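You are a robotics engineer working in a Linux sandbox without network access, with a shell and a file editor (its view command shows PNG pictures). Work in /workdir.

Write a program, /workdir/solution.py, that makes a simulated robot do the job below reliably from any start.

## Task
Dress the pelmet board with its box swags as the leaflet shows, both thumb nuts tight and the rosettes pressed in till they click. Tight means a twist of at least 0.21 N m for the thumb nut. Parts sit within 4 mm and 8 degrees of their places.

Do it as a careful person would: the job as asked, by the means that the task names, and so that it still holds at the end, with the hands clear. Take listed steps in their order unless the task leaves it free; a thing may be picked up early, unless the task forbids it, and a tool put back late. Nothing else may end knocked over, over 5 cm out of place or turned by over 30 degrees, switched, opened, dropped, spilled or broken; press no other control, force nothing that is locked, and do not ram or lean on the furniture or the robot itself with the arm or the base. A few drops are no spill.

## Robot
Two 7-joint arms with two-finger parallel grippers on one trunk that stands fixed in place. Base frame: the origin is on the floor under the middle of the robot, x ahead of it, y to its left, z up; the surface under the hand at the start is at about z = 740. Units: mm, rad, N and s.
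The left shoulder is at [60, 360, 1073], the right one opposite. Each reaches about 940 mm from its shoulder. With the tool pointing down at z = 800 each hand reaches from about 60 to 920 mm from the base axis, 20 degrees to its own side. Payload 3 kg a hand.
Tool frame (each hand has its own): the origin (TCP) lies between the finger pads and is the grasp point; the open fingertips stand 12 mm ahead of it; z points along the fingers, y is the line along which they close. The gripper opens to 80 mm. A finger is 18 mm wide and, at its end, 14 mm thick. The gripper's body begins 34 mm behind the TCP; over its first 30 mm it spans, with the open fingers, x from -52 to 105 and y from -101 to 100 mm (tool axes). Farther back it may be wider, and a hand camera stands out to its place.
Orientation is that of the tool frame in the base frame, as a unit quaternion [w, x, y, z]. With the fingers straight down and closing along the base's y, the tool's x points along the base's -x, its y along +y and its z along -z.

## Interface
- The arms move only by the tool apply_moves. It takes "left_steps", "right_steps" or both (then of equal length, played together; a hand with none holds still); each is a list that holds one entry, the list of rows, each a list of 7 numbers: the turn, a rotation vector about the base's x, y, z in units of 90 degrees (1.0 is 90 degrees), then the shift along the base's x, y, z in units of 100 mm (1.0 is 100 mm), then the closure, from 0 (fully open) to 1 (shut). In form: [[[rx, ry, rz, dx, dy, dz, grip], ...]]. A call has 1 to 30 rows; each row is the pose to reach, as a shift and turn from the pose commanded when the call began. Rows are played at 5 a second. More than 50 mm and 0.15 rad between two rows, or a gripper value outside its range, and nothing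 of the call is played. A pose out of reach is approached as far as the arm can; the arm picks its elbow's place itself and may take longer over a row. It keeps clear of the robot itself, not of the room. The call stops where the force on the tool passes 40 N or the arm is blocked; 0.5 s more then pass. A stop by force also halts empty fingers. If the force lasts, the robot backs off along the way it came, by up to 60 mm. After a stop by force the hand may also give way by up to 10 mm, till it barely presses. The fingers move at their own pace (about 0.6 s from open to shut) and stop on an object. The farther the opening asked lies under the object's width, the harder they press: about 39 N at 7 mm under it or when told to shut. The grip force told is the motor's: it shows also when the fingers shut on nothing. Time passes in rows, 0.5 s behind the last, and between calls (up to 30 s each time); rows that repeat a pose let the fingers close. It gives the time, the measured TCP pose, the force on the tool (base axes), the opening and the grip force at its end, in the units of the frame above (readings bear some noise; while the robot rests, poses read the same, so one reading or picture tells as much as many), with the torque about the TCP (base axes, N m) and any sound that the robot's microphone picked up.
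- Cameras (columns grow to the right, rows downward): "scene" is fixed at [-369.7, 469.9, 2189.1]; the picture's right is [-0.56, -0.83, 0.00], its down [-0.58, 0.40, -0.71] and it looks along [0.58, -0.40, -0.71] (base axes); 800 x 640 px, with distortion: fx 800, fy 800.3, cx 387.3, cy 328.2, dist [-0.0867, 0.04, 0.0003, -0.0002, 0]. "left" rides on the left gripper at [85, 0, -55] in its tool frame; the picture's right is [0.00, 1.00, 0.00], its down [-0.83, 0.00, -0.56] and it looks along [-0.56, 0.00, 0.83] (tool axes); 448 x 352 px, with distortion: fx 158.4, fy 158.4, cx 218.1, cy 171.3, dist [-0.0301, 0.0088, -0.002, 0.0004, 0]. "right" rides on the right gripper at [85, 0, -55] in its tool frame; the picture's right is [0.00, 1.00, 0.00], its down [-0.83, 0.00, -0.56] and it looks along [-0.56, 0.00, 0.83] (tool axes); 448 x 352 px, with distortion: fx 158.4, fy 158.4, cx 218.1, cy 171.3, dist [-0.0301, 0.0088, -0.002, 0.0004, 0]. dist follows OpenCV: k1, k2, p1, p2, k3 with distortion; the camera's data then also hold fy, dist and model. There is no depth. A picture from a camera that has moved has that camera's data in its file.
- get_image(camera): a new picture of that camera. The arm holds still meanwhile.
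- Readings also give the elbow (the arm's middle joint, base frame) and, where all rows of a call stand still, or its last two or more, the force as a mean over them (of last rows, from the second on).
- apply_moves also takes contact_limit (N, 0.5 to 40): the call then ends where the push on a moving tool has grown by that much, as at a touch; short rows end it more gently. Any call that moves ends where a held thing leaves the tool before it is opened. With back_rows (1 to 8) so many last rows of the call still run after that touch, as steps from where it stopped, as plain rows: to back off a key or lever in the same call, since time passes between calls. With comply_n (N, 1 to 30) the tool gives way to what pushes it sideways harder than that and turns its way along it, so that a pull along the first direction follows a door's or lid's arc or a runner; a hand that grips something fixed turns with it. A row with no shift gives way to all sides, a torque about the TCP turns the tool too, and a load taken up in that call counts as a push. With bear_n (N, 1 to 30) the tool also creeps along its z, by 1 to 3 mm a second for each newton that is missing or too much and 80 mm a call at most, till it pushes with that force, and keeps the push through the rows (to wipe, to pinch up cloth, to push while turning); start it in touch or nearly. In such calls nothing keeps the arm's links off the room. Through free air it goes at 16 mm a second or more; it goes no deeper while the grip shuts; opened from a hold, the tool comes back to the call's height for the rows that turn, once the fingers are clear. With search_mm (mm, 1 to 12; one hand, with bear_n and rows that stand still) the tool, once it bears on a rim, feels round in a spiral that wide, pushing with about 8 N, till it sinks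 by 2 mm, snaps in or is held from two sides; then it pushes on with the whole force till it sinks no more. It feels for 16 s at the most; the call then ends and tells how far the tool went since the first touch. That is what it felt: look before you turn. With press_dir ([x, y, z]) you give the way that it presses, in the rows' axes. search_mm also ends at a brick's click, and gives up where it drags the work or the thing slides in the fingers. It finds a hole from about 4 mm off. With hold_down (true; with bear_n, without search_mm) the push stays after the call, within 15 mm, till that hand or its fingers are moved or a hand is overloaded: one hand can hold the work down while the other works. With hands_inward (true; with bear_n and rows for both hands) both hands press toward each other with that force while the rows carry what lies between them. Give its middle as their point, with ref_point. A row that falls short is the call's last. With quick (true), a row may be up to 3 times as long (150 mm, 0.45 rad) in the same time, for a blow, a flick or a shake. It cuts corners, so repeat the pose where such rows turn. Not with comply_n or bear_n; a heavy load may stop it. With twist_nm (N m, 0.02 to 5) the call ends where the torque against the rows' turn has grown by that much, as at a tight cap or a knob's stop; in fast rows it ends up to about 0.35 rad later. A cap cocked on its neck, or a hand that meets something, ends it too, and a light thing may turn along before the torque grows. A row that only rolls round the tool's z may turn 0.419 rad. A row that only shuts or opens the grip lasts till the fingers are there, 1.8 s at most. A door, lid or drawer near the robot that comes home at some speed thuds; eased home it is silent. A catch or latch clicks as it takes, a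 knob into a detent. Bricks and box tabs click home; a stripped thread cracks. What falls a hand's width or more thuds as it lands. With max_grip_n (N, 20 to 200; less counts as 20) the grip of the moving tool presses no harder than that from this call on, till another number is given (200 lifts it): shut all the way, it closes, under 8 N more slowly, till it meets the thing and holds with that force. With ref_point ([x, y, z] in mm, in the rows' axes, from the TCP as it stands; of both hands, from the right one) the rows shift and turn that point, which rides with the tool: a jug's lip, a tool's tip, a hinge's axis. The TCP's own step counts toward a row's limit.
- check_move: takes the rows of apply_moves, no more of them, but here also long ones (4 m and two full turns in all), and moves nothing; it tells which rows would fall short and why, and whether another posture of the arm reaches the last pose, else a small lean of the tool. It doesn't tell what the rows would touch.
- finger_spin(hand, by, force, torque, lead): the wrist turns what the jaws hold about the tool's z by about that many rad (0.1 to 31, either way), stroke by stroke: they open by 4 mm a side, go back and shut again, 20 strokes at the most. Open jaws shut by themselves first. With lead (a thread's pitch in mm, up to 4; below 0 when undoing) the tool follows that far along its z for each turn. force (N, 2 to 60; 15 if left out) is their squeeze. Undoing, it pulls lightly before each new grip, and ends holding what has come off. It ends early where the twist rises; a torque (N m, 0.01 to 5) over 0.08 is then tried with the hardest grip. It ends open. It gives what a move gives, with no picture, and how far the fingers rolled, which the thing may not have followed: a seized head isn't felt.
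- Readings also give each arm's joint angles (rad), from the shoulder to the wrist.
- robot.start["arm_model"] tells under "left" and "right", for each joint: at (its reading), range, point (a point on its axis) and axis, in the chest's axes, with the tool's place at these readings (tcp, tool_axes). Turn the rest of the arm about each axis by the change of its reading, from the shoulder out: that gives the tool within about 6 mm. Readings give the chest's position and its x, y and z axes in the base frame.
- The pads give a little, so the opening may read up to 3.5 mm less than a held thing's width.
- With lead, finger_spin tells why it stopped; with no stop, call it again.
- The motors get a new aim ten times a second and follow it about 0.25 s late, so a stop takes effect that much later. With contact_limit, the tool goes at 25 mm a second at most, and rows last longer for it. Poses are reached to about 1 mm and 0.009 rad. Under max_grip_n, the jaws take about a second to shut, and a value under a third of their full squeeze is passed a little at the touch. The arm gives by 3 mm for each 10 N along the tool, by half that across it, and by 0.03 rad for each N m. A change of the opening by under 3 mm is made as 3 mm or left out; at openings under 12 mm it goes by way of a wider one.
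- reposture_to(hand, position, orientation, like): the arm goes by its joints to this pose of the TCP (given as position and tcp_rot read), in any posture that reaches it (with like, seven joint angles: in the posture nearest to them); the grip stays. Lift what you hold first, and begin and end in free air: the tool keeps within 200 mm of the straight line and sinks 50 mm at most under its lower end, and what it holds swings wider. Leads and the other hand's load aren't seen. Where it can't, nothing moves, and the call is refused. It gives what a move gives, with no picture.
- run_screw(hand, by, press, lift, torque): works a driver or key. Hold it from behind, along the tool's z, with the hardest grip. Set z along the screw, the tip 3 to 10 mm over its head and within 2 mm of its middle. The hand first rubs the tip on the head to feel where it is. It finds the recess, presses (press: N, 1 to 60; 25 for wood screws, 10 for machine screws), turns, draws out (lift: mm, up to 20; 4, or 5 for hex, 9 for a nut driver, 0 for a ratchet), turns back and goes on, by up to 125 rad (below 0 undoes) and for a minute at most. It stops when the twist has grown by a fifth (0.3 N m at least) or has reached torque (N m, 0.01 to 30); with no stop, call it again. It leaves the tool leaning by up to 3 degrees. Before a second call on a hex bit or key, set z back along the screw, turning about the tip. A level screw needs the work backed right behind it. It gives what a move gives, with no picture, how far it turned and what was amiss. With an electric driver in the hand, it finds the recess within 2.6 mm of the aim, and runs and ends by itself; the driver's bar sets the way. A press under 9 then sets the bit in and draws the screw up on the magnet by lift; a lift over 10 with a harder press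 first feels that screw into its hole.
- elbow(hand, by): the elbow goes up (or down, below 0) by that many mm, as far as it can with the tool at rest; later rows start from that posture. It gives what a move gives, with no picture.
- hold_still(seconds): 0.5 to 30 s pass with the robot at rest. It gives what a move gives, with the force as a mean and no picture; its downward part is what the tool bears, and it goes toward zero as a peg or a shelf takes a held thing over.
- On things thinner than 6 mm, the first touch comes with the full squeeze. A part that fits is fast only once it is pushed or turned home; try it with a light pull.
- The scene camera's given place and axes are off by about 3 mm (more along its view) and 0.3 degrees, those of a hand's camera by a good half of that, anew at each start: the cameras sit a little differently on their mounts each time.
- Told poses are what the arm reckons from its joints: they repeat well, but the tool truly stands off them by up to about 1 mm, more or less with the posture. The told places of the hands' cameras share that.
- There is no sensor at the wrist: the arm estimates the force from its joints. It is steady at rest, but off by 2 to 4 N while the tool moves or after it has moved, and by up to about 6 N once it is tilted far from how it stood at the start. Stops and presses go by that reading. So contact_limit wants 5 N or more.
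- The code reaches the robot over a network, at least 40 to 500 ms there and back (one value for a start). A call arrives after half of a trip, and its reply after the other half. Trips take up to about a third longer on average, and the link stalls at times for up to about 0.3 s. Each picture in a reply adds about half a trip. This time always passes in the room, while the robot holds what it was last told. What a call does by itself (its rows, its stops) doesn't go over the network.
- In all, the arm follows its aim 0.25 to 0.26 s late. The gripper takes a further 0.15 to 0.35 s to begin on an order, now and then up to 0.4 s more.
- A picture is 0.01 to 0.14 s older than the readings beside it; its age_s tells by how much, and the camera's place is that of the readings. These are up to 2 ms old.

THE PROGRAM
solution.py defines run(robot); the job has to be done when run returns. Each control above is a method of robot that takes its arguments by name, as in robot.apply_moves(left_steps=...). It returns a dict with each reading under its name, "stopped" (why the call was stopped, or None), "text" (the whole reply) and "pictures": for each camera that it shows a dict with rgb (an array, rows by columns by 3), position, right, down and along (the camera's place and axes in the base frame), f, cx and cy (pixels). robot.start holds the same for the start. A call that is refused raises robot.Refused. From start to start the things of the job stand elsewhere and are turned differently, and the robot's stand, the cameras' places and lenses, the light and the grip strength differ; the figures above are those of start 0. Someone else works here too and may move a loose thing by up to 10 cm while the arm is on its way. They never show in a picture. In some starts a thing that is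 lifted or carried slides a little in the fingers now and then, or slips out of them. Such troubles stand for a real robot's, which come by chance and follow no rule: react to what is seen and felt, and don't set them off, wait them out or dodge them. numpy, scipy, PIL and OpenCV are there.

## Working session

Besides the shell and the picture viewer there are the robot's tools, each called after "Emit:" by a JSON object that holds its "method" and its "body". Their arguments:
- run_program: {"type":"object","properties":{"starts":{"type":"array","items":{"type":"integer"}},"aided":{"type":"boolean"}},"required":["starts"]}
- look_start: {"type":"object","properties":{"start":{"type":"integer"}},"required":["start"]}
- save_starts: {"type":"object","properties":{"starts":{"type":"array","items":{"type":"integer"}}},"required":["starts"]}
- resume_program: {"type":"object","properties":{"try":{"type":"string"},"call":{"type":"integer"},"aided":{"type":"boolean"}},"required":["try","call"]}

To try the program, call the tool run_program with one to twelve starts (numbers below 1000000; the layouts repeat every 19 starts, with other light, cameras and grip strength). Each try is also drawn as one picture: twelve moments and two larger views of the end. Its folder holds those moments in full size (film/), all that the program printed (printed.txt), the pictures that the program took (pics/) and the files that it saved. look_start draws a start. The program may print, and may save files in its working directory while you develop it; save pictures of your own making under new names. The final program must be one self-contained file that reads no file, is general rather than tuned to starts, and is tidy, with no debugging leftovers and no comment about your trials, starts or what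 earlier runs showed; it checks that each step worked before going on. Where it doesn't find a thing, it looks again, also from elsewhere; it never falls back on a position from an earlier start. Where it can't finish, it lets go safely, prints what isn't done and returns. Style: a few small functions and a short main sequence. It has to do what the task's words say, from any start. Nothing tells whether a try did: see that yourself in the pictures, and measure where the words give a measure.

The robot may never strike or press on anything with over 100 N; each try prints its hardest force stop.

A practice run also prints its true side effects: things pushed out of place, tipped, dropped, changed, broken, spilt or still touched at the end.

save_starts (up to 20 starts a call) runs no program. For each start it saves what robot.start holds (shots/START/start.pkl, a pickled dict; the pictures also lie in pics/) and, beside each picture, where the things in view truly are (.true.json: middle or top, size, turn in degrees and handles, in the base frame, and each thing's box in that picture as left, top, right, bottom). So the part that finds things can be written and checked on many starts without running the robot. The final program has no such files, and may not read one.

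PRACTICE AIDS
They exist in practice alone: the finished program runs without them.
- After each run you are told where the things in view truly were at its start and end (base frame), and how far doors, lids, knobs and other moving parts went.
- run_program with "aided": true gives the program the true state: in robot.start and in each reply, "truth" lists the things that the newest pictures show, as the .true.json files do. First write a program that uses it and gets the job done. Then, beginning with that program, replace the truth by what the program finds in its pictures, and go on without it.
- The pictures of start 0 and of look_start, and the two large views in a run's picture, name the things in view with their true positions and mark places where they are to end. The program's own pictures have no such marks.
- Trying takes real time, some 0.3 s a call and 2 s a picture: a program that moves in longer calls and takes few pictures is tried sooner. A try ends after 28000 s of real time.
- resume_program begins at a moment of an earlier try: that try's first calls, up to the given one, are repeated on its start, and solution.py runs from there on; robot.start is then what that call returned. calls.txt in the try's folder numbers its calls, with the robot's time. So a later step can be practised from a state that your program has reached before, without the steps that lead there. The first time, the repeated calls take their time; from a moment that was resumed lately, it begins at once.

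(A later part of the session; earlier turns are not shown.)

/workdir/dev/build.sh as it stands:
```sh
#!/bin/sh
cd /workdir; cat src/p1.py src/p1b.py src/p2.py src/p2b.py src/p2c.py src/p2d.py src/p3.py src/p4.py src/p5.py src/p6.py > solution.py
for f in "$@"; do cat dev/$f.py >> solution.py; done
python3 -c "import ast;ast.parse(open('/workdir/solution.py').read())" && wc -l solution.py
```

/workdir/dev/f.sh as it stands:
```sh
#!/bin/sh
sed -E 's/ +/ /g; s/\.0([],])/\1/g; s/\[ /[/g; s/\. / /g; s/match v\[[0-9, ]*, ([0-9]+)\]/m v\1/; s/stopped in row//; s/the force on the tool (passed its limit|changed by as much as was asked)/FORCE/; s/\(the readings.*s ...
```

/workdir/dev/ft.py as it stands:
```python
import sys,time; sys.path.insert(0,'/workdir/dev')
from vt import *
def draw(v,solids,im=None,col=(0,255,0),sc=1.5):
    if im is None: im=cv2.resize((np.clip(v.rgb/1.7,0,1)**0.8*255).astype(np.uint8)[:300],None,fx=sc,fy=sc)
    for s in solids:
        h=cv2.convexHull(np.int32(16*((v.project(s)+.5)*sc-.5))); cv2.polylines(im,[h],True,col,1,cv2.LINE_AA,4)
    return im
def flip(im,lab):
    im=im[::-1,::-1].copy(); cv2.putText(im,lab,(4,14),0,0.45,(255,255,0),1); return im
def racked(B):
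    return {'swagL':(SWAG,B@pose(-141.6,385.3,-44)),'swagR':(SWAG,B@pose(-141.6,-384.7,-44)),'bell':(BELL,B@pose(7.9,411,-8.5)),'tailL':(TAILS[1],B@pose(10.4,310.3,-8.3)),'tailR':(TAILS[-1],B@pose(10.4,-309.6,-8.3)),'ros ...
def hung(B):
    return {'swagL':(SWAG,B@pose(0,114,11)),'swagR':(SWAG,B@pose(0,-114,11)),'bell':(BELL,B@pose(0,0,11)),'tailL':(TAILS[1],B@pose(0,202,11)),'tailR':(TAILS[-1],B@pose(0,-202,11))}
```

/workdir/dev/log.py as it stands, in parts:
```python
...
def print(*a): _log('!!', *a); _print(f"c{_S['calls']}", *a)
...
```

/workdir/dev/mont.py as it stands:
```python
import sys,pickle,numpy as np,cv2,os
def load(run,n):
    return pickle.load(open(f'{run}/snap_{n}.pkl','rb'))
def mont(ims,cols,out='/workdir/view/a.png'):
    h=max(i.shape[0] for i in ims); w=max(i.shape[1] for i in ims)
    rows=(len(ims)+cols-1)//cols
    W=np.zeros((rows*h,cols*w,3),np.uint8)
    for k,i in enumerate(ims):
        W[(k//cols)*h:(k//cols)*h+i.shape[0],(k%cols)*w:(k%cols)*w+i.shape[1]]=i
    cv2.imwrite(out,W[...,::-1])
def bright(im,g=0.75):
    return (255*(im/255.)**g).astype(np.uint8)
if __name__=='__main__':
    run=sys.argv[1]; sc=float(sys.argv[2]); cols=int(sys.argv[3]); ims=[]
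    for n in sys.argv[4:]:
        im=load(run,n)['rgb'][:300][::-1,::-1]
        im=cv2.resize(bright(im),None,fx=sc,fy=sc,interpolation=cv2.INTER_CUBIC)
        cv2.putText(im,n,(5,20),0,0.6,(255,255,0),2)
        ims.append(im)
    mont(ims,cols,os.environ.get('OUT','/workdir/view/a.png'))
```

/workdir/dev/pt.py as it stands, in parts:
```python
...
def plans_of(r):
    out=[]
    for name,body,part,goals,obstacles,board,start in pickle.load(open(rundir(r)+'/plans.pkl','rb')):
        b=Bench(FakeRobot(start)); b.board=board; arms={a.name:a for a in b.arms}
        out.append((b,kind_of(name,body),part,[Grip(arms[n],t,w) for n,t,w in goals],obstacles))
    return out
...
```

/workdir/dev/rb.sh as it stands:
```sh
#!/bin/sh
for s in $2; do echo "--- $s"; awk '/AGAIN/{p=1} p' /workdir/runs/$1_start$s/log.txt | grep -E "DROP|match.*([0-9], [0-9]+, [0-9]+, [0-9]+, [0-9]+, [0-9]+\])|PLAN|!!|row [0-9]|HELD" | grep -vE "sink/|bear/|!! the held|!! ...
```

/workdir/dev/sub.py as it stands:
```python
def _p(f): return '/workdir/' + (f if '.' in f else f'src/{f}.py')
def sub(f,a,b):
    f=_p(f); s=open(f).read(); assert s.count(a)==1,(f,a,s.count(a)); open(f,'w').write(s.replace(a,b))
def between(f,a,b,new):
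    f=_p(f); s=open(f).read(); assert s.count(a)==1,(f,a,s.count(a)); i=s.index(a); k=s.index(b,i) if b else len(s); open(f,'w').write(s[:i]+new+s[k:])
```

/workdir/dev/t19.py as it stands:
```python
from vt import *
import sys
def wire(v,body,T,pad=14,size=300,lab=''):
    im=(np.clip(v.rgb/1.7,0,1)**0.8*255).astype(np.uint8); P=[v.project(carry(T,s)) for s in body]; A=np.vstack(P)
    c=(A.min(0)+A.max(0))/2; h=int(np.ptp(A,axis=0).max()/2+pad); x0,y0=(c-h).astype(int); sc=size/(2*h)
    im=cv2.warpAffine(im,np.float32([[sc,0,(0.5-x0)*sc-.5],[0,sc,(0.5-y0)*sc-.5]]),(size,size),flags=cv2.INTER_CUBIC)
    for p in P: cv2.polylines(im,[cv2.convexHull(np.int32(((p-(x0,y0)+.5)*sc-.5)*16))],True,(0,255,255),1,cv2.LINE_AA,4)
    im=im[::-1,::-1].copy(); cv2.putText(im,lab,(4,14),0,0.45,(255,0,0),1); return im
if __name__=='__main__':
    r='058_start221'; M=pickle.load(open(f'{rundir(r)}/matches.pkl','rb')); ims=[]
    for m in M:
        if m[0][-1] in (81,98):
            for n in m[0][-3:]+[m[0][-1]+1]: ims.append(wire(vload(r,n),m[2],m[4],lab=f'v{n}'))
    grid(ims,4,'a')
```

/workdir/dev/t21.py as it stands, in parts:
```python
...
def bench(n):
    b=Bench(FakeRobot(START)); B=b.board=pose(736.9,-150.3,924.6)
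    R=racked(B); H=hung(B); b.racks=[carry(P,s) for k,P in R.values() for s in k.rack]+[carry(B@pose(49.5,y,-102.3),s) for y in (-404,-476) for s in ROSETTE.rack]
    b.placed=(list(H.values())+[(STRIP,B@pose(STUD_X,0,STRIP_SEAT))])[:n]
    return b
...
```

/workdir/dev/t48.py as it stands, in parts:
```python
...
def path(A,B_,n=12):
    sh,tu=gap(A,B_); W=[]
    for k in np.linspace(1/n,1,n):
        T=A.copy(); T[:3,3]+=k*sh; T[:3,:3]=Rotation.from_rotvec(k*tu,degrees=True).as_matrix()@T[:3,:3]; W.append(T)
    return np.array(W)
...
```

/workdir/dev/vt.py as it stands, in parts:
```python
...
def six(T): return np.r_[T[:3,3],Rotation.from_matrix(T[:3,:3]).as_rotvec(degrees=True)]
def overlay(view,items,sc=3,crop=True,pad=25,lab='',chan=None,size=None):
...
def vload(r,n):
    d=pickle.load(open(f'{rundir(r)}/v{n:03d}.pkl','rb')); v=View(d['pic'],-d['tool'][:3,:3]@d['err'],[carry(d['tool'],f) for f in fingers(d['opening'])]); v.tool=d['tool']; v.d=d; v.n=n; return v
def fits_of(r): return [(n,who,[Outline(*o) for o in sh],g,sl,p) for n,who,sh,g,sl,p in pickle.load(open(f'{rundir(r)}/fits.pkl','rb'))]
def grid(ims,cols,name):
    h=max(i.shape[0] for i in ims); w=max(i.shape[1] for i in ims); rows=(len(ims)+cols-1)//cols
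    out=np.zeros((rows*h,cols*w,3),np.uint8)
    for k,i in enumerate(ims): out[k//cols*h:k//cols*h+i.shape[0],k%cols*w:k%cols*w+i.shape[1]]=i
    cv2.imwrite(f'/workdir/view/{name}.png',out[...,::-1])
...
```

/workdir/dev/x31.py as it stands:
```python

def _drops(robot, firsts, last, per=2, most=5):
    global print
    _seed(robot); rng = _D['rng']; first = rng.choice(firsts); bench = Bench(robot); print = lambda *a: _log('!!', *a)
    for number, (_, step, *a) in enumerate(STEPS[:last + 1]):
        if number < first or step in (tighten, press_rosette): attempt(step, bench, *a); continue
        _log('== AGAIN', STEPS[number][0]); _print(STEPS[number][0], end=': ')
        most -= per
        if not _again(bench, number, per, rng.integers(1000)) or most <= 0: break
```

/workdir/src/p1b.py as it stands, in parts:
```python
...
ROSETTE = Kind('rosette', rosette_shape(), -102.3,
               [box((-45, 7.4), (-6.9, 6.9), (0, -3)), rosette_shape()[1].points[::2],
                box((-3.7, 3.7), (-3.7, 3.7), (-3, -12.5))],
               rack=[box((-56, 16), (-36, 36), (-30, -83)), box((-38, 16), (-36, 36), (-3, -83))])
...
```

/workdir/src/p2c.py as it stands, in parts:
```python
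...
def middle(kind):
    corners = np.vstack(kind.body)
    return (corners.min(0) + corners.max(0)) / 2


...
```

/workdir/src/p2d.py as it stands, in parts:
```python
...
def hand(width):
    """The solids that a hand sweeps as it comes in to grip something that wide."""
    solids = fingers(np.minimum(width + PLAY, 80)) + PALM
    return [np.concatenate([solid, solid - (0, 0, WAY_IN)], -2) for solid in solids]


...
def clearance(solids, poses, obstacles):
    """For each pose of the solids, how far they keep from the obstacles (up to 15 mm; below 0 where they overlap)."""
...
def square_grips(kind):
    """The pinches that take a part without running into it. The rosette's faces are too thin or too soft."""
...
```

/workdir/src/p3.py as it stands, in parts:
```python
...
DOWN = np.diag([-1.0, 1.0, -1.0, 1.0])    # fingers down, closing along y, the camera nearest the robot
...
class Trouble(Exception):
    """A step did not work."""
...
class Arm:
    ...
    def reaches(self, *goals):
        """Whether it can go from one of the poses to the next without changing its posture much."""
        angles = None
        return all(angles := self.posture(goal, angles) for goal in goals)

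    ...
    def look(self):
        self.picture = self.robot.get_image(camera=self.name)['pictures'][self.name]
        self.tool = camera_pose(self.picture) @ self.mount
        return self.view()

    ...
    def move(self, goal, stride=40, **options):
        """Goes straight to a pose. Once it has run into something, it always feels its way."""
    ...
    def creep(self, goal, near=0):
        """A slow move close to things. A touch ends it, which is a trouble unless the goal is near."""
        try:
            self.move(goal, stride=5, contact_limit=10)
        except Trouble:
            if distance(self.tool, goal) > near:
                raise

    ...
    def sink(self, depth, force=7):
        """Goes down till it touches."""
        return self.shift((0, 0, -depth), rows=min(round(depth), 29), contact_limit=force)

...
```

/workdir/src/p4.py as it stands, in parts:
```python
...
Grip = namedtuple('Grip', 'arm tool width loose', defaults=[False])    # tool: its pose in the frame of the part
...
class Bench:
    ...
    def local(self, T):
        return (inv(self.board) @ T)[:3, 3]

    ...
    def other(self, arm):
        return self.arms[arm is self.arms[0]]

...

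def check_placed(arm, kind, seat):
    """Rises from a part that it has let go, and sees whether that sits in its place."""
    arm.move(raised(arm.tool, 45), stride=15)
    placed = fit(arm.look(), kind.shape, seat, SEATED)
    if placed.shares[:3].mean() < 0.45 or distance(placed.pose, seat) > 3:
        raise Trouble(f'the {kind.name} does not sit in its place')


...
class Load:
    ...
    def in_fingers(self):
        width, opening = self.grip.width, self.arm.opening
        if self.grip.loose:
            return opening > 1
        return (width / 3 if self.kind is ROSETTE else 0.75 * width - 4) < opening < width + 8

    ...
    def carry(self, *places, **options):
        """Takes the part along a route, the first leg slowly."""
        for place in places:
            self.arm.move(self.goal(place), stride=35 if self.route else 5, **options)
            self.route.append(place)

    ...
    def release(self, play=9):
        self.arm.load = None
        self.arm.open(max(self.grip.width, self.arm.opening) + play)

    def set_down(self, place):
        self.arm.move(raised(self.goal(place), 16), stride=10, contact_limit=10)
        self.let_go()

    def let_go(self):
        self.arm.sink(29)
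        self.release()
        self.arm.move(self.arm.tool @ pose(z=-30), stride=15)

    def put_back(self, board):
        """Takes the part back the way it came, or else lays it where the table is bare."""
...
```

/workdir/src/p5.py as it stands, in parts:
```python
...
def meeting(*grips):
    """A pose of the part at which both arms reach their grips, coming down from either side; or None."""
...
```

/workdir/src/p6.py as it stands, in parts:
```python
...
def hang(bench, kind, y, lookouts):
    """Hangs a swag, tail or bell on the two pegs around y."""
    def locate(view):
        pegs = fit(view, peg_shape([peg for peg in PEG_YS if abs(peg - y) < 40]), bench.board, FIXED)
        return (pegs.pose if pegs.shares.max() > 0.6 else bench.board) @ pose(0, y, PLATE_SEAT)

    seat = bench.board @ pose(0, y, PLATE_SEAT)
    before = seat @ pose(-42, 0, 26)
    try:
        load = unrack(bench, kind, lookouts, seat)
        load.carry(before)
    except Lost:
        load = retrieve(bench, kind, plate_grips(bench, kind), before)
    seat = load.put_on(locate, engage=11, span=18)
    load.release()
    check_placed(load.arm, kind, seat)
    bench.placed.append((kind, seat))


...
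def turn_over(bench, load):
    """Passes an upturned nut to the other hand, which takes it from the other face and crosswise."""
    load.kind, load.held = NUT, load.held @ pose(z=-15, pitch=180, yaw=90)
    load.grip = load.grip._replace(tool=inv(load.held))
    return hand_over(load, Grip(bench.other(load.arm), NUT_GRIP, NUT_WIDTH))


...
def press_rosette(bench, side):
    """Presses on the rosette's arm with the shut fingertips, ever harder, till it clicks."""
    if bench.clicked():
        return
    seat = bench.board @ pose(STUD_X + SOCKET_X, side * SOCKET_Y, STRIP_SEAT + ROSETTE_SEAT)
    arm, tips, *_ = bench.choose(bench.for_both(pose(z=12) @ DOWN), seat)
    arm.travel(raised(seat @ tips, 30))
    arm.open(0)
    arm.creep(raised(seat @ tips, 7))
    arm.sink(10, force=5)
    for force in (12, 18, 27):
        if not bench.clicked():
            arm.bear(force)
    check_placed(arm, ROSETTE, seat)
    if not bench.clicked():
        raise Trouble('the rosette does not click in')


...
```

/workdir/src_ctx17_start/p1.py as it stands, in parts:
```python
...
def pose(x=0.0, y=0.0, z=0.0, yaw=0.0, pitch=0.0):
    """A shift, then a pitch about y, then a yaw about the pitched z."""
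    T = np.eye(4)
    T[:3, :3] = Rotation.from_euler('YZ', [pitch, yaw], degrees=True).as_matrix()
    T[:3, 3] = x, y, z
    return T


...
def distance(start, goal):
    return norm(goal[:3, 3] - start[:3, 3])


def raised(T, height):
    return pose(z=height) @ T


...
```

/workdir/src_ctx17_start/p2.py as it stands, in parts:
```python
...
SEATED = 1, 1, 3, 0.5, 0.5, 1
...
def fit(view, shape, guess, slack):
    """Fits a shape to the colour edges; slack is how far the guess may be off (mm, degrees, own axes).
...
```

```bash
cd /workdir/dev && grep -E "match v\[.*\] q" ../runs/082_start278/log.txt | awk 'NR%2==0' | ./f.sh 90; cat > t64.py <<'EOF'
from pt import *
tools,widths,firm=square_grips(ROSETTE)
print('square',len(tools),firm.sum())
u={}
for t,w,f in zip(tools,widths,firm):
    k=(tuple(t[:3,1].round(1)*np.sign(t[:3,1]@(1,2,4))+0),round(w),bool(f)); u.setdefault(k,[]).append(t)
for k,v in u.items(): print([float(a) for a in k[0]],k[1:],len(v),'at',np.array(v)[:,:3,3].mean(0).round(0))
for b,kind,part,goals,obst in plans_of('082_start278'):
    free=clearance(hand(widths),part@tools,obst); up=-(part@tools)[:,2,2]
    ok=(free>1)&(up>0.3)
    rooms=[clearance(hand(widths),tools,[carry(g.tool,s) for s in hand(g.width)]) for g in goals]
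    print(b.local(part@pose(*middle(kind))).round(0),part[2,:3].round(2),'goals',[g.arm.name for g in goals],'picks',ok.sum(),'beside',[(ok&(r>6)).sum() for r in rooms],'reach',[sum(a.reaches(part@t) for t in tools[ok][:20]) for a in b.arms],'maxfree',free[up>0.3].max().round(1))
EOF
python3 t64.py
```

```text
 c381 m v79 q 0.69 centre [-39 -407 -169.] up [-0.2 -0.08 -0.98] 12s
 c433 m v93 q 0.74 centre [-91 -398 -168.] up [-0.2 0.5 -0.84] 13s
 c486 m v107 q 0.79 centre [-94 -387 -166.] up [-0.01 0.54 -0.84] 13s
 c539 m v121 q 0.79 centre [-93 -376 -165.] up [-0.01 0.49 -0.87] 14s
 c591 m v135 q 0.69 centre [-76 -420 -152.] up [1 -0.04 -0.04] 14s
 c647 m v149 q 0.75 centre [-100 -583 -152.] up [1 -0.04 -0.02] 13s
 c700 m v163 q 0.50 centre [-50 -249 -71.] up [-0.95 0.3 0.04] 12s
 c750 m v177 q 0.54 centre [-23 -542 -168.] up [-0.22 0.72 -0.66] 13s
square 974 466
[0.0, 1.0, 0.0] (14, False) 70 at [-8.  0. -1.]
[0.0, 1.0, 0.0] (14, True) 61 at [-10.   0.  -2.]
[0.0, 1.0, 0.0] (40, True) 35 at [-49.  -0.  -8.]
[0.0, 1.0, 0.0] (40, False) 38 at [-51.  -0.  -8.]
[0.0, 0.0, 1.0] (38, True) 34 at [-49.   0.  -9.]
[0.0, 0.0, 1.0] (38, False) 38 at [-51.  -0.  -9.]
[0.0, 1.0, 0.3] (40, True) 34 at [-49.   0.  -8.]
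[0.0, 1.0, 0.3] (40, False) 36 at [-52.   0.  -8.]
[0.0, -0.3, 1.0] (40, True) 34 at [-49.   0.  -9.]
[0.0, -0.3, 1.0] (40, False) 37 at [-52.  -0.  -9.]
[0.0, 0.9, 0.5] (40, True) 33 at [-49.  -0.  -8.]
[0.0, 0.9, 0.5] (40, False) 36 at [-52.  -0.  -9.]
[0.0, -0.5, 0.9] (40, True) 34 at [-49.   0.  -8.]
[0.0, -0.5, 0.9] (40, False) 36 at [-52.  -0.  -8.]
[0.0, 0.7, 0.7] (40, True) 33 at [-49.  -0.  -8.]
[0.0, 0.7, 0.7] (40, False) 36 at [-52.   0.  -9.]
[0.0, -0.7, 0.7] (40, True) 33 at [-49.   0.  -8.]
[0.0, -0.7, 0.7] (40, False) 36 at [-52.  -0.  -9.]
[0.0, 0.5, 0.9] (40, True) 34 at [-49.  -0.  -8.]
[0.0, 0.5, 0.9] (40, False) 36 at [-52.   0.  -8.]
[0.0, -0.9, 0.5] (40, True) 33 at [-49.   0.  -8.]
[0.0, -0.9, 0.5] (40, False) 36 at [-52.   0.  -9.]
[0.0, 0.3, 1.0] (40, True) 34 at [-49.  -0.  -9.]
[0.0, 0.3, 1.0] (40, False) 37 at [-52.   0.  -9.]
[0.0, 1.0, -0.3] (40, True) 34 at [-49.  -0.  -8.]
[0.0, 1.0, -0.3] (40, False) 36 at [-52.  -0.  -8.]
[ -39. -407. -169.] [-0.2  -0.08 -0.98] goals ['right'] picks 0 beside [np.int64(0)] reach [0, 0] maxfree -8.1
[ -91. -398. -168.] [-0.2   0.5  -0.84] goals ['right'] picks 0 beside [np.int64(0)] reach [0, 0] maxfree -6.7
[ -94. -387. -166.] [-0.02  0.54 -0.84] goals ['right'] picks 0 beside [np.int64(0)] reach [0, 0] maxfree -10.2
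[ -93. -376. -165.] [-0.01  0.49 -0.87] goals ['right'] picks 0 beside [np.int64(0)] reach [0, 0] maxfree -10.1
[ -76. -420. -152.] [ 1.   -0.04 -0.04] goals ['right'] picks 0 beside [np.int64(0)] reach [0, 0] maxfree -10.0
[-100. -583. -152.] [ 1.   -0.04 -0.02] goals ['right'] picks 46 beside [np.int64(11)] reach [16, 0] maxfree 15.0
[ -50. -249.  -71.] [-0.95  0.3   0.04] goals ['right'] picks 41 beside [np.int64(0)] reach [19, 0] maxfree 15.0
[ -23. -542. -168.] [-0.22  0.72 -0.66] goals ['right'] picks 2 beside [np.int64(0)] reach [2, 0] maxfree 6.6
```

```bash
cd /workdir/dev; cat > t65.py <<'EOF'
from pt import *
tools,widths,firm=square_grips(ROSETTE)
b,kind,part,goals,obst=plans_of('082_start278')[5]
goal=goals[0]
def room(g): return clearance(hand(widths),tools,[carry(g.tool,s) for s in hand(g.width)])
free=clearance(hand(widths),part@tools,obst); up=-(part@tools)[:,2,2]
picks=(free>4)*(up>0.3)*(free.clip(None,10)+10*up+6*firm)
rg=room(goal); print('beside goal',((rg>6)&firm).sum(),(rg>6).sum())
for i in np.argsort(-picks)[:24]:
    pk=Grip(goal.arm,tools[i],widths[i]); rp=room(pk); bt=(np.minimum(rg,rp)-6)*firm*(widths+20)
    ms=[]
    for k in np.argsort(-bt)[:3]:
        if bt[k]>0:
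            g=Grip(b.other(goal.arm),tools[k],widths[k]); ms.append((int(meeting(pk,g) is not None),int(meeting(g,goal) is not None)))
    if i in np.argsort(-picks)[:24:2]: print(tools[i][:3,3].round(0),tools[i][:3,2].round(1),round(widths[i]),int(firm[i]),'reach',int(goal.arm.reaches(part@pk.tool)),'between',(bt>0).sum(),((np.minimum(rg,rp)>6)).sum(),ms)
EOF
python3 t65.py
```

```text
beside goal 6 24
[-19.   0.  -2.] [-1.  0.  0.] 14 1 reach 1 between 0 1 []
[-1.  0. -2.] [-1.  0. -0.] 14 1 reach 1 between 0 1 []
[-1.  0. -2.] [-1.   0.   0.3] 14 1 reach 1 between 0 1 []
[-19.   0.  -2.] [-1.   0.   0.3] 14 1 reach 1 between 0 1 []
[-1.  0. -2.] [-1.   0.  -0.3] 14 1 reach 1 between 0 1 []
[-19.   0.  -2.] [-1.   0.  -0.3] 14 1 reach 1 between 0 1 []
[-19.   0.  -2.] [-0.9  0.   0.5] 14 1 reach 1 between 0 1 []
[-1.  0. -2.] [-0.9  0.   0.5] 14 1 reach 1 between 0 1 []
[-1.  0. -2.] [-0.9  0.  -0.5] 14 1 reach 1 between 0 1 []
[-1.  0. -2.] [-0.7  0.   0.7] 14 1 reach 0 between 0 1 []
[-19.   0.  -2.] [-0.9  0.  -0.5] 14 1 reach 1 between 0 1 []
[-10.   0.  -2.] [-1.  0.  0.] 14 0 reach 1 between 0 1 []
```

```bash
cd /workdir && cat > /tmp/e6.py <<'EOF'
import sys; sys.path.insert(0,'/workdir/dev')
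from sub import sub
sub('p4', '''        """Takes the part back the way it came, or else lays it where the table is bare."""
        if not self.in_fingers():
            return self.release()
        for place in reversed(self.route):
            self.arm.move(self.goal(place), stride=25)
        if self.origin is not None:
            return self.set_down(self.origin)
        over = board @ pose(-130, 80 * self.arm.side, 280) @ DOWN
''', '''        """Takes the part back the way it came, as far as there is one."""
        if not self.in_fingers():
            return self.release()
        for place in reversed(self.route):
            self.arm.move(self.goal(place), stride=25)
        if self.origin is None:
            return self.lay_aside(board)
        self.set_down(self.origin)

    def lay_aside(self, board):
        """From high up, lays a small part before the board, and a large one at the end of the table."""
        over = board @ pose(-135, 50, 280) @ DOWN
''')
sub('p5', """    load.carry(*route[:2 if pick.loose else 3], contact_limit=20)
    if pick.loose:
        load.let_go()
        raise Trouble(f'the {kind.name} had to be drawn out of a corner')
    for grip in further:
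""", """    load.carry(*route[:2], contact_limit=20)
    if pick.loose and kind is not ROSETTE:
        load.let_go()
        raise Trouble(f'the {kind.name} had to be drawn out of a corner')
    load.carry(route[2], contact_limit=20)
    if pick.loose:
        load.lay_aside(bench.board)
        raise Trouble(f'the {kind.name} had to be lifted out of a corner')
    for grip in further:
""")
sub('p6', "turn_over(bench, load).put_back(bench.board)", "turn_over(bench, load).lay_aside(bench.board)")
EOF
python3 /tmp/e6.py; cat dev/x32.py | head -50; cat dev/drop.py | head -40
```

```text
def run(robot): _drops(robot, (2, 3), 3, 3, 6)


# ================= drop injector (experiments only) =================
import zlib
_D = {'plan': {}, 'rng': None}
_LEN = {'swag': 380, 'bell': 530, 'tail': 250, 'cover strip': 370, 'thumb nut': 520, 'rosette': 480}
_move = Arm.move
def _drop_move(self, goal, stride=40, **options):
    load = self.load
    if load is None or sys._getframe(1).f_code.co_name != 'carry' or sys._getframe(2).f_code.co_name in ('retrieve', 'clear_nuts'): return _move(self, goal, stride, **options)
    if not hasattr(load, 'left'):
        load.left = _D['rng'].uniform(*_D.get('range', (0.12, 1))) * _LEN[load.kind.name] if _D['plan'].pop(load.kind.name, 0) else 1e9
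    d = distance(self.tool, goal)
    if d < load.left: load.left -= d; return _move(self, goal, stride, **options)
    shift, turn = gap(self.tool, goal); rows = int(max(d / 35, norm(turn) / 7)) + 1
    whole = np.r_[turn / 90, shift / 100]; at = int(load.left / d * rows); loose = 1 - min(load.grip.width + 14, 80) / 80
    path = [(whole * min(r, at + 2, rows) / rows).tolist() + [loose if r > at else 1.0] for r in range(1, at + 5)]
    self.call('apply_moves', **{self.name + '_steps': [path]})
    self.call('hold_still', seconds=1.5)
    _log('   DROP', load.kind.name, 'near', _loc(self.tool @ load.held)[:3].round(0), 'call', _S['calls'])
    self.closure = loose; self.open(0)
    raise Trouble('the held thing left the tool')
Arm.move = _drop_move
def _seed(robot): _D['rng'] = np.random.default_rng(zlib.crc32(np.asarray(robot.start['pictures']['right']['position']).tobytes()))
def _run(robot, steps, names):
    _seed(robot); bench = Bench(robot)
    for number in steps:
        _, step, *a = STEPS[number]
        name = a[0].name if step is hang else {lay_strip: 'cover strip', set_nut: 'thumb nut', set_rosette: 'rosette'}.get(step)
        _D['plan'] = {name: 1} if name in names else {}; _D['kind'] = None
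        if step in (tighten, press_rosette) and _D.get('failed') == number - 1: continue
        try: attempt(step, bench, *a)
        except (Trouble, Enough) as t:
            _print('GAVE UP', number, t); _D['kind'] = None; _D['failed'] = number
            if number < 8: break
    else: _print('ALL DONE')
_retrieve = retrieve
class Enough(Exception): pass
def retrieve(bench, kind, *a):
    _D['n'] = _D.get('n', 0) + 1 if _D.get('kind') is kind else 1
```

```bash
cd /workdir && printf '\n\ndef run(robot): _drops(robot, (12,), 14, 3, 5)\n' > dev/x32.py && grep -n -A22 "def _drops" dev/x31.py | cut -c1-170; dev/build.sh log drop x29 x31 x32
```

```text
2:def _drops(robot, firsts, last, per=2, most=5):
3-    global print
4-    _seed(robot); rng = _D['rng']; first = rng.choice(firsts); bench = Bench(robot); print = lambda *a: _log('!!', *a)
5-    for number, (_, step, *a) in enumerate(STEPS[:last + 1]):
6-        if number < first or step in (tighten, press_rosette): attempt(step, bench, *a); continue
7-        _log('== AGAIN', STEPS[number][0]); _print(STEPS[number][0], end=': ')
8-        most -= per
9-        if not _again(bench, number, per, rng.integers(1000)) or most <= 0: break
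1769 solution.py
```

Emit:
{"method": "run_program", "body": {"starts": [0,1,2,3,5,15], "aided": true}}

```text
start 0: the program ran to its end; ended at 2813 s after 966 calls; force stops 0; side effects: none; picture: runs/083_start0/film.png
truly, at the start (base frame, mm): sample swag middle [587.0, 235.0, 815.0], turned -90.0 degrees; sample swag middle [587.0, -535.0, 815.0], turned -90.0 degrees; pleated tail middle [733.0, 160.0, 832.0], turned -90.0 degrees; pleated tail middle [733.0, -460.0, 832.0], turned -90.0 degrees; fabric bell middle [732.0, 260.0, 858.0], turned -90.0 degrees; cover strip middle [647.0, -173.0, 756.0], turned -90.0 degrees; thumb nut middle [576.0, -149.0, 747.0], turned -62.0 degrees; gold rosette middle [760.0, -554.0, 814.0], turned -90.0 degrees; thumb nut middle [548.0, -91.0, 747.0], turned -84.0 degrees; gold rosette middle [760.0, -626.0, 814.0], turned -90.0 degrees
truly, at the end (base frame, mm): sample swag middle [727.0, -36.0, 870.0], turned -90.0 degrees; sample swag middle [727.0, -265.0, 870.0], turned -90.0 degrees; pleated tail middle [723.0, 51.0, 851.0], turned -90.0 degrees; pleated tail middle [724.0, -353.0, 851.0], turned -90.0 degrees; fabric bell middle [722.0, -150.0, 877.0], turned -90.0 degrees; cover strip middle [752.0, -150.0, 943.0], turned -90.0 degrees; thumb nut middle [764.0, -40.0, 956.0], turned -81.0 degrees; gold rosette middle [716.0, -352.0, 943.0], turned -91.0 degrees; gold rosette middle [715.0, 52.0, 943.0], turned -90.0 degrees; pelmet leaflet middle [1069.0, -150.0, 973.0], turned -90.0 degrees
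the left rosette: PLACED after 3 drops
the right rosette: LOST after 3 drops

start 1: the program ran to its end; ended at 2890 s after 972 calls; force stops 0; side effects: none; picture: runs/083_start1/film.png
truly, at the start (base frame, mm): sample swag middle [587.0, 235.0, 815.0], turned -90.0 degrees; sample swag middle [587.0, -535.0, 815.0], turned -90.0 degrees; pleated tail middle [733.0, 160.0, 832.0], turned -90.0 degrees; pleated tail middle [733.0, -460.0, 832.0], turned -90.0 degrees; fabric bell middle [732.0, 260.0, 858.0], turned -90.0 degrees; cover strip middle [665.0, -131.0, 756.0], turned -95.0 degrees; thumb nut middle [560.0, -51.0, 747.0], turned -120.0 degrees; gold rosette middle [760.0, -554.0, 814.0], turned -90.0 degrees; thumb nut middle [583.0, -154.0, 747.0], turned -87.0 degrees; gold rosette middle [760.0, -626.0, 814.0], turned -90.0 degrees
truly, at the end (base frame, mm): sample swag middle [727.0, -36.0, 870.0], turned -90.0 degrees; sample swag middle [727.0, -265.0, 870.0], turned -90.0 degrees; pleated tail middle [724.0, 52.0, 852.0], turned -90.0 degrees; pleated tail middle [724.0, -353.0, 851.0], turned -90.0 degrees; fabric bell middle [722.0, -150.0, 877.0], turned -90.0 degrees; cover strip middle [751.0, -149.0, 943.0], turned -90.0 degrees; thumb nut middle [764.0, -40.0, 956.0], turned -120.0 degrees; gold rosette middle [715.0, -351.0, 944.0], turned -90.0 degrees; thumb nut middle [764.0, -260.0, 956.0], turned -99.0 degrees; gold rosette middle [714.0, 53.0, 943.0], turned -90.0 degrees; pelmet leaflet middle [1069.0, -150.0, 973.0], turned -90.0 degrees
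the left rosette: PLACED after 3 drops
the right rosette: PLACED after 3 drops

start 2: the program ran to its end; ended at 3092 s after 953 calls; force stops 0; side effects: none; picture: runs/083_start2/film.png
truly, at the start (base frame, mm): sample swag middle [587.0, 235.0, 815.0], turned -90.0 degrees; sample swag middle [587.0, -535.0, 815.0], turned -90.0 degrees; pleated tail middle [733.0, 160.0, 832.0], turned -90.0 degrees; pleated tail middle [733.0, -460.0, 832.0], turned -90.0 degrees; fabric bell middle [732.0, 260.0, 858.0], turned -90.0 degrees; cover strip middle [650.0, -170.0, 756.0], turned -90.0 degrees; thumb nut middle [586.0, -142.0, 747.0], turned -96.0 degrees; gold rosette middle [761.0, -554.0, 814.0], turned -90.0 degrees; thumb nut middle [573.0, -209.0, 747.0], turned -102.0 degrees; gold rosette middle [761.0, -626.0, 814.0], turned -90.0 degrees
truly, at the end (base frame, mm): sample swag middle [727.0, -35.0, 870.0], turned -90.0 degrees; sample swag middle [727.0, -264.0, 870.0], turned -90.0 degrees; pleated tail middle [724.0, 52.0, 851.0], turned -90.0 degrees; pleated tail middle [724.0, -353.0, 851.0], turned -90.0 degrees; fabric bell middle [722.0, -150.0, 878.0], turned -90.0 degrees; cover strip middle [752.0, -150.0, 943.0], turned -90.0 degrees; thumb nut middle [764.0, -40.0, 956.0], turned -124.0 degrees; gold rosette middle [716.0, 52.0, 943.0], turned -90.0 degrees
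the left rosette: PLACED after 3 drops
the right rosette: LOST after 3 drops

start 3: the program ran to its end; ended at 2117 s after 669 calls; force stops 0; side effects: pm rosette1 on the floor; picture: runs/083_start3/film.png
truly, at the start (base frame, mm): sample swag middle [587.0, 235.0, 815.0], turned -90.0 degrees; sample swag middle [587.0, -535.0, 815.0], turned -90.0 degrees; pleated tail middle [733.0, 160.0, 832.0], turned -90.0 degrees; pleated tail middle [733.0, -460.0, 832.0], turned -90.0 degrees; fabric bell middle [732.0, 260.0, 858.0], turned -90.0 degrees; cover strip middle [657.0, -127.0, 756.0], turned -90.0 degrees; thumb nut middle [576.0, -159.0, 747.0], turned -100.0 degrees; gold rosette middle [760.0, -554.0, 814.0], turned -90.0 degrees; thumb nut middle [569.0, -102.0, 747.0], turned -119.0 degrees; gold rosette middle [760.0, -626.0, 814.0], turned -90.0 degrees
truly, at the end (base frame, mm): sample swag middle [727.0, -37.0, 870.0], turned -90.0 degrees; sample swag middle [727.0, -265.0, 870.0], turned -90.0 degrees; pleated tail middle [723.0, 53.0, 851.0], turned -90.0 degrees; pleated tail middle [724.0, -353.0, 852.0], turned -90.0 degrees; fabric bell middle [721.0, -150.0, 878.0], turned -90.0 degrees; cover strip middle [751.0, -151.0, 943.0], turned -90.0 degrees; thumb nut middle [764.0, -40.0, 956.0], turned -77.0 degrees; gold rosette middle [275.0, -53.0, 17.0], turned 90.0 degrees
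the left rosette: LOST after 1 drops

start 5: the program ran to its end; ended at 2441 s after 717 calls; force stops 0; side effects: none; picture: runs/083_start5/film.png
truly, at the start (base frame, mm): sample swag middle [587.0, 235.0, 815.0], turned -90.0 degrees; sample swag middle [587.0, -535.0, 815.0], turned -90.0 degrees; pleated tail middle [733.0, 160.0, 832.0], turned -90.0 degrees; pleated tail middle [733.0, -460.0, 832.0], turned -90.0 degrees; fabric bell middle [732.0, 260.0, 858.0], turned -90.0 degrees; cover strip middle [641.0, -157.0, 756.0], turned -87.0 degrees; thumb nut middle [552.0, -100.0, 747.0], turned -100.0 degrees; gold rosette middle [760.0, -554.0, 814.0], turned -90.0 degrees; thumb nut middle [552.0, -173.0, 747.0], turned -115.0 degrees; gold rosette middle [760.0, -626.0, 814.0], turned -90.0 degrees
truly, at the end (base frame, mm): sample swag middle [726.0, -36.0, 870.0], turned -90.0 degrees; sample swag middle [727.0, -265.0, 870.0], turned -90.0 degrees; pleated tail middle [724.0, 52.0, 851.0], turned -90.0 degrees; pleated tail middle [723.0, -353.0, 851.0], turned -90.0 degrees; fabric bell middle [722.0, -150.0, 877.0], turned -90.0 degrees; cover strip middle [752.0, -150.0, 943.0], turned -90.0 degrees; thumb nut middle [764.0, -40.0, 956.0], turned -115.0 degrees; gold rosette middle [712.0, -363.0, 777.0], turned 122.0 degrees; gold rosette middle [716.0, 53.0, 943.0], turned -90.0 degrees
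the left rosette: PLACED after 3 drops
the right rosette: LOST after 1 drops

start 15: the program ran to its end; ended at 1816 s after 517 calls; force stops 1, the hardest at 50 N; side effects: none; picture: runs/083_start15/film.png
truly, at the start (base frame, mm): sample swag middle [581.0, -249.0, 815.0], turned -135.0 degrees; sample swag middle [37.0, -793.0, 815.0], turned -135.0 degrees; pleated tail middle [632.0, -405.0, 832.0], turned -135.0 degrees; pleated tail middle [193.0, -844.0, 832.0], turned -135.0 degrees; fabric bell middle [701.0, -334.0, 858.0], turned -135.0 degrees; cover strip middle [365.0, -569.0, 756.0], turned -137.0 degrees; thumb nut middle [324.0, -480.0, 747.0], turned -151.0 degrees; gold rosette middle [146.0, -930.0, 814.0], turned -135.0 degrees; thumb nut middle [244.0, -556.0, 747.0], turned -119.0 degrees; gold rosette middle [95.0, -980.0, 814.0], turned -135.0 degrees
truly, at the end (base frame, mm): sample swag middle [487.0, -539.0, 870.0], turned -135.0 degrees; pleated tail middle [548.0, -475.0, 851.0], turned -135.0 degrees; fabric bell middle [405.0, -616.0, 877.0], turned -135.0 degrees; cover strip middle [425.0, -637.0, 943.0], turned -135.0 degrees; thumb nut middle [356.0, -724.0, 956.0], turned -170.0 degrees; thumb nut middle [512.0, -569.0, 956.0], turned -125.0 degrees; gold rosette middle [358.0, -507.0, 753.0], turned -132.0 degrees
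the left rosette: LOST after 1 drops
```

```bash
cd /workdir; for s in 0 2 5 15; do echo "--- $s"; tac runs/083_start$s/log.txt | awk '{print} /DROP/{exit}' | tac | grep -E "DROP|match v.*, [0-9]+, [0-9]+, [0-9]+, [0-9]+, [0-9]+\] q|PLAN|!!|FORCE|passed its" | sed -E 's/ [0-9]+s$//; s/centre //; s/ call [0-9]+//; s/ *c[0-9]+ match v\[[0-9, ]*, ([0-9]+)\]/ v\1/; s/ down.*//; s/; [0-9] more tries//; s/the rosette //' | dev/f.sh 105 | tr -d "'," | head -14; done
```

```text
--- 0
 DROP rosette near [-123 -235 67.]
!! the held thing left the tool
 v128 q 0.87 [-199 -221 -151.] up [1 -0.01 -0.02] TRUE [-196 -221 -153.] tilt 90 vs 91 
 PLAN [(rL [-22 1 -7] [-1 -0 -0] 14)]
!! had to be lifted out of a corner
 v136 q 0.78 [-133 42 -152.] up [1 -0.05 -0.03] TRUE [-133 42 -153.] tilt 90 vs 91 
 PLAN [(l [7 0 1] [-1 0 -0.3] 14) (r [-29 0 1] [0 0 -1] 12)]
!! does not sit in its place
 v149 q 0.16 [24 11 -146.] up [0.13 0.96 0.26] TRUE [-22 203 19.] tilt 0 vs 75 
!! is not to be found on the bench
--- 2
 DROP rosette near [-123 -233 66.]
!! the held thing left the tool
 v136 q 0.66 [-126 -196 -170.] up [-0.26 -0.04 -0.97] TRUE [-128 -197 -168.] tilt 162 vs 165 
 PLAN [(r [-51 -0 -17] [0.3 0 1] 40) (l [-1 0 -2] [-1 0 0] 14) (r [-29 0 1] [0
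!! does not sit in its place
 v148 q 0.06 [21 12 -144.] up [0.1 -0.09 0.99] TRUE [-20 202 18.] tilt 0 vs 8 
!! is not to be found on the bench
 v155 q 0.21 [41 9 -134.] up [0.73 -0.12 0.67] TRUE [-20 202 18.] tilt 0 vs 48 
!! is not to be found on the bench
--- 5
 DROP rosette near [-7 -172 66.]
!! the held thing left the tool
 v116 q 0.85 [-25 -211 -146.] up [0.92 0.38 0.01] TRUE [-24 -212 -148.] tilt 96 vs 90 
!! lies out of reach
 v123 q 0.84 [-20 -213 -147.] up [0.94 -0.33 -0.04] TRUE [-24 -212 -148.] tilt 96 vs 92 
!! lies out of reach
--- 15
 DROP rosette near [-25 -402 37.]
!! the held thing left the tool
 v67 q 0.67 [-77 -352 -169.] up [-0.22 -0.95 -0.23] TRUE [-74 -353 -168.] tilt 105 vs 103 
 PLAN [(rL [-54 -15 -31] [0.4 0.9 0] 6)]
 c391 t1174 r move/apply_ [-136.32 49.77 -144.42 0.1 0.04 -0.15] F [-0.5 -1.7 -3.6] o 5.5 row 21 (right
!! had to be lifted out of a corner
 v75 q 0.67 [-114 16 -171.] up [-0.27 -0.96 -0.01] TRUE [-114 18 -168.] tilt 105 vs 91 
 PLAN [(rL [-24 -4 -7] [0.2 1 -0] 63)]
!! had to be lifted out of a corner
 v83 q 0.71 [-135 42 -170.] up [-0.26 -0.96 0.13] TRUE [-136 44 -168.] tilt 105 vs 82 
 PLAN [(r [-54 -8 -9] [0.5 0.9 0] 38) (l [-1 0 -2] [-1 0 0] 14) (r [-29 0 1] [0
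!! MEASURE is no longer as it was gripped
!! is no longer as it was gripped
```

```bash
cd /workdir && for s in 0 2; do grep -B6 "does not sit" runs/083_start$s/log.txt | grep -E "check_placed|sink|see_strip|measure|bear" | dev/f.sh 140; done; cat runs/08[0-3]_start*/log.txt | awk '/^== /{step=$2} /check_placed/{print step, $0}' | grep -E "rosette|AGAIN" | sed -E 's/.*\] +\[([^]]*)\]$/\1/' | awk '{printf "%.2f\n", ($1+$2+$3)/3}' | sort -n | head -12 | tr '\n' ' '; sed -n 1,12p dev/t29.py | cut -c1-200
```

```text
 c934 v141 see_strip at [27.62 0.78 22.13 -0.01 0 0.18] moved [0.32 0.78 -0.17 -0.01 0 0.18] [0.74 0 0.42 0 0 ]
 c937 t2744 r sink/apply_ [-25.3 -200.89 38.97 0.15 -0 -0.61] F [-0.4, -1.5, 3.8] o 12.9 row 9 (right hand): touch 
 c938 t2753 r bear/apply_ [-29.1 -199.98 29.87 0.38 -2.06 0.65] F [0, -2.7, 3.7] o 12.9 row 9 (right hand): it sank and bears again, or is h
 c941 v142 check_placed at [2.95 -201.03 22.91 -0.01 -0.1 -0.02] moved [-0.5 0.47 -3.24 -0 -0.1 -0.2 ] [0.26 0.44 0.64]
 c900 v140 see_strip at [27.74 0.36 22.39 0 0 -0.09] moved [0.44 0.36 0.09 0 0 -0.09] [0.79 0 0.58 0 0.3 ]
 c904 t2930 r sink/apply_ [-26.4 -202.24 34.57 -0.14 -0.34 0.37] F [-1.7, -1.3, 1.2] o 12.8 row 13 (right hand): touch 
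 c905 t2935 r bear/apply_ [-25.59 -202.25 26.87 -0.49 -0.92 -0.55] F [-1.1, -0.4, 1.6] o 12.8 row 9 (right hand): it sank and bears again, o
 c908 v141 check_placed at [2.23 -200.73 24.15 -0.03 -0.04 -0.08] moved [-0.39 1.06 -2.23 -0.03 -0.04 0.01] [0.52 0.27 0.36]
0.38 0.45 0.67 0.68 0.68 0.69 0.69 0.70 0.70 0.71 0.71 0.71 from t19 import *
def rech(r,lasts,size=300):
    M=pickle.load(open(f'{rundir(r)}/matches.pkl','rb')); ims=[]
    for m in M:
        if m[0][-1] in lasts:
            for n in m[0][-3:]: ims.append(wire(vload(r,n),m[2],m[4],lab=f'{r[9:]} v{n}',size=size,pad=25))
    return ims
if __name__=='__main__':
    ims=[]
    for a in sys.argv[1:]:
        r,l=a.split(':'); ims+=rech(r,[int(x) for x in l.split(',')])
    grid(ims,6,'a')
```

```bash
cd /workdir/dev && cat > t66.py <<'EOF'
from vt import *
ims=[]
for r,n in (('083_start0',142),('083_start2',141),('083_start1',None)):
    F=[f for f in fits_of(r) if f[1]=='check_placed' and (f[0]==n or n is None)][-1]
    v=vload(r,F[0]); ims.append(overlay(v,[(F[2],F[3])],lab=f'{r} v{F[0]} seat',size=(330,300),pad=14))
    print(r,F[0],v.d['opening'],six(inv(v.d['board'])@v.tool@DOWN).round(1),[(t['centre'],t['tilt']) for t in v.d['truth'] or [] if 'rosette' in t['name']], (F[3][:3,3]).round(1))
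grid(ims,3,'a')
EOF
python3 t66.py
```

```text
Traceback (most recent call last):
  File "/workdir/dev/t66.py", line 6, in <module>
    print(r,F[0],v.d['opening'],six(inv(v.d['board'])@v.tool@DOWN).round(1),[(t['centre'],t['tilt']) for t in v.d['truth'] or [] if 'rosette' in t['name']], (F[3][:3,3]).round(1))
                                                             ^^^^
NameError: name 'DOWN' is not defined
```

View /workdir/view/a.png

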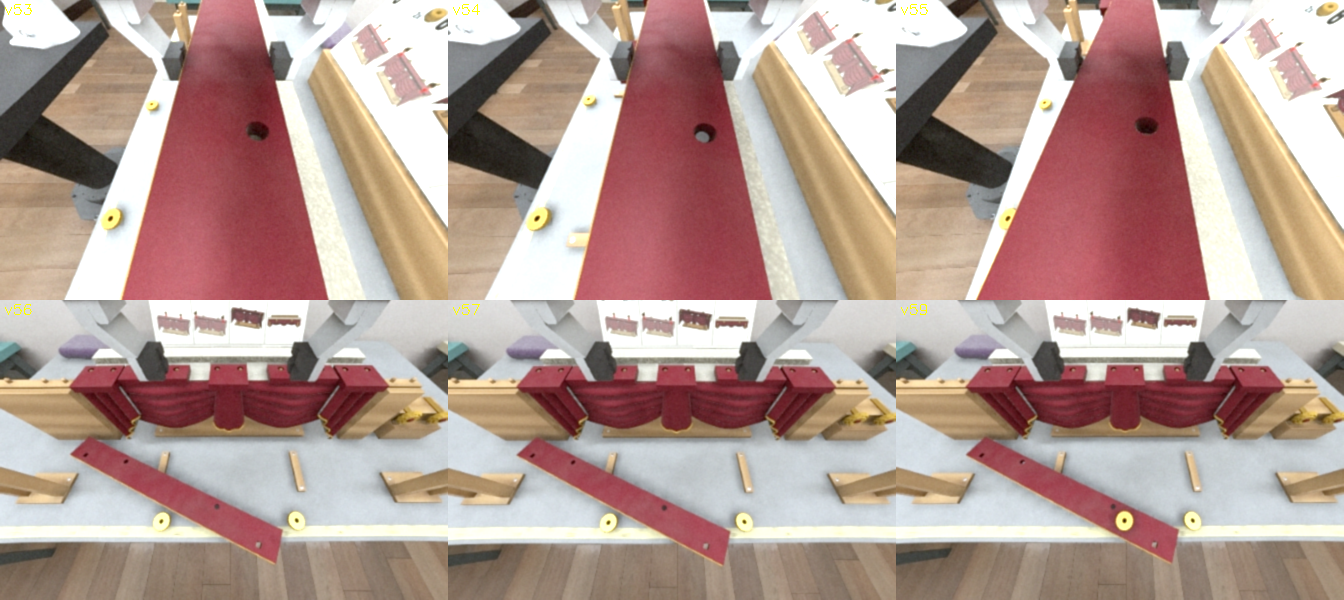

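```bash
cd /workdir/dev && sed -i 's/@v.tool@DOWN)/@v.tool)[:3]/' t66.py && python3 t66.py | cut -c1-260
```

```text
083_start0 142 21.8 [ -29.  -199.8   74.7] [([716.0, -352.0, 943.0], 12)] [ 740.6 -352.3  950.5]
083_start2 141 21.8 [ -25.3 -201.8   71. ] [([715.0, -352.0, 943.0], 19), ([716.0, 52.0, 943.0], 0)] [ 739.5 -351.7  951.2]
083_start1 149 22.2 [ -25.5 -201.1   73.5] [([715.0, -351.0, 944.0], 3), ([714.0, 53.0, 943.0], 0)] [ 740.1 -351.4  951.1]
```

View /workdir/view/a.png

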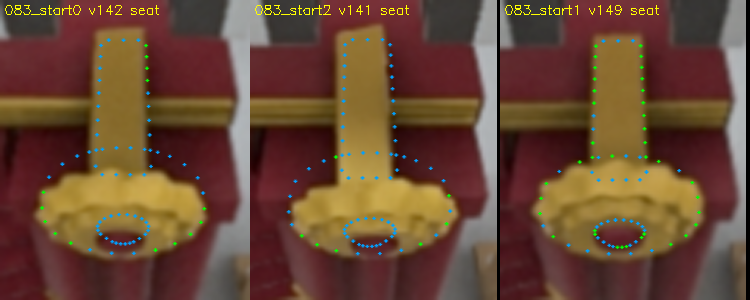

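```bash
cd /workdir && cat > /tmp/e7.py <<'EOF'
import sys; sys.path.insert(0,'/workdir/dev')
from sub import sub
sub('p4', '''def check_placed(arm, kind, seat):
    """Rises from a part that it has let go, and sees whether that sits in its place."""
    arm.move(raised(arm.tool, 45), stride=15)
    placed = fit(arm.look(), kind.shape, seat, SEATED)
    if placed.shares[:3].mean() < 0.45 or distance(placed.pose, seat) > 3:
        raise Trouble(f'the {kind.name} does not sit in its place')
''', '''def check_placed(arm, kind, *seats):
    """Rises from a part that it has let go, and sees whether that sits in one of the given poses."""
    arm.move(raised(arm.tool, 45), stride=15)
    view = arm.look()
    for seat in seats:
        placed = fit(view, kind.shape, seat, SEATED)
        if placed.shares[:3].mean() > 0.45 and distance(placed.pose, seat) < 3:
            return
    raise Trouble(f'the {kind.name} does not sit in its place')
''')
sub('p6', """    load.release()
    check_placed(load.arm, ROSETTE, seat)
""", """    load.release()
    drooping = [seat @ pose(-14, 0, -3, pitch=-angle) @ pose(14, 0, 3) for angle in (7, 14, 21)]    # till it is pressed
    check_placed(load.arm, ROSETTE, seat, *drooping)
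""")
sub('p6', """    arm.creep(raised(seat @ tips, 7))
    arm.sink(10, force=5)
""", """    arm.creep(raised(seat @ tips, 12))
    arm.sink(15, force=5)
""")
EOF
python3 /tmp/e7.py; awk 'length > 120 {print FILENAME":"FNR": "length}' src/*.py
cat > dev/t67.py <<'EOF'
from vt import *
for r,n in (('083_start0',142),('083_start2',141),('083_start1',149)):
    F=[f for f in fits_of(r) if f[1]=='check_placed' and f[0]==n][-1]; v=vload(r,n); seat=F[3]
    for a in (0,7,14,21):
        s=seat @ pose(-14, 0, -3, pitch=-a) @ pose(14, 0, 3); f=fit(v,ROSETTE.shape,s,SEATED); print(a,f.shares.mean().round(2),distance(f.pose,s).round(1),end=' | ')
    print()
EOF
(cd dev; python3 t67.py); grep -n "_resume\|def _state" dev/x29.py dev/x31.py dev/drop.py | head; grep -h "   board" runs/083_start0/log.txt runs/083_start2/log.txt | cut -c1-200; sed -n '939,943p' runs/083_start0/calls.txt
```

```text
0 0.45 3.3 | 7 0.64 1.5 | 14 0.62 1.5 | 21 0.38 1.2 | 
0 0.38 2.5 | 7 0.45 2.4 | 14 0.53 1.5 | 21 0.53 1.6 | 
0 0.71 1.3 | 7 0.62 3.0 | 14 0.4 2.9 | 21 0.37 1.9 | 
   board [ 736.96 -150.81  924.19   -0.04    0.      0.04] eye [array([ 0.58,  0.8 , -3.55]), array([-0.03,  1.63,  1.37])]
   board [ 736.57 -149.9   924.93    0.03    0.      0.09] eye [array([-1.17, -0.52,  0.34]), array([ 0.3 , -0.76,  1.17])]
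939 2753.9 s apply_moves
940 2755.5 s apply_moves
941 2755.6 s get_image
942 2756.8 s apply_moves
943 2759.8 s apply_moves
```

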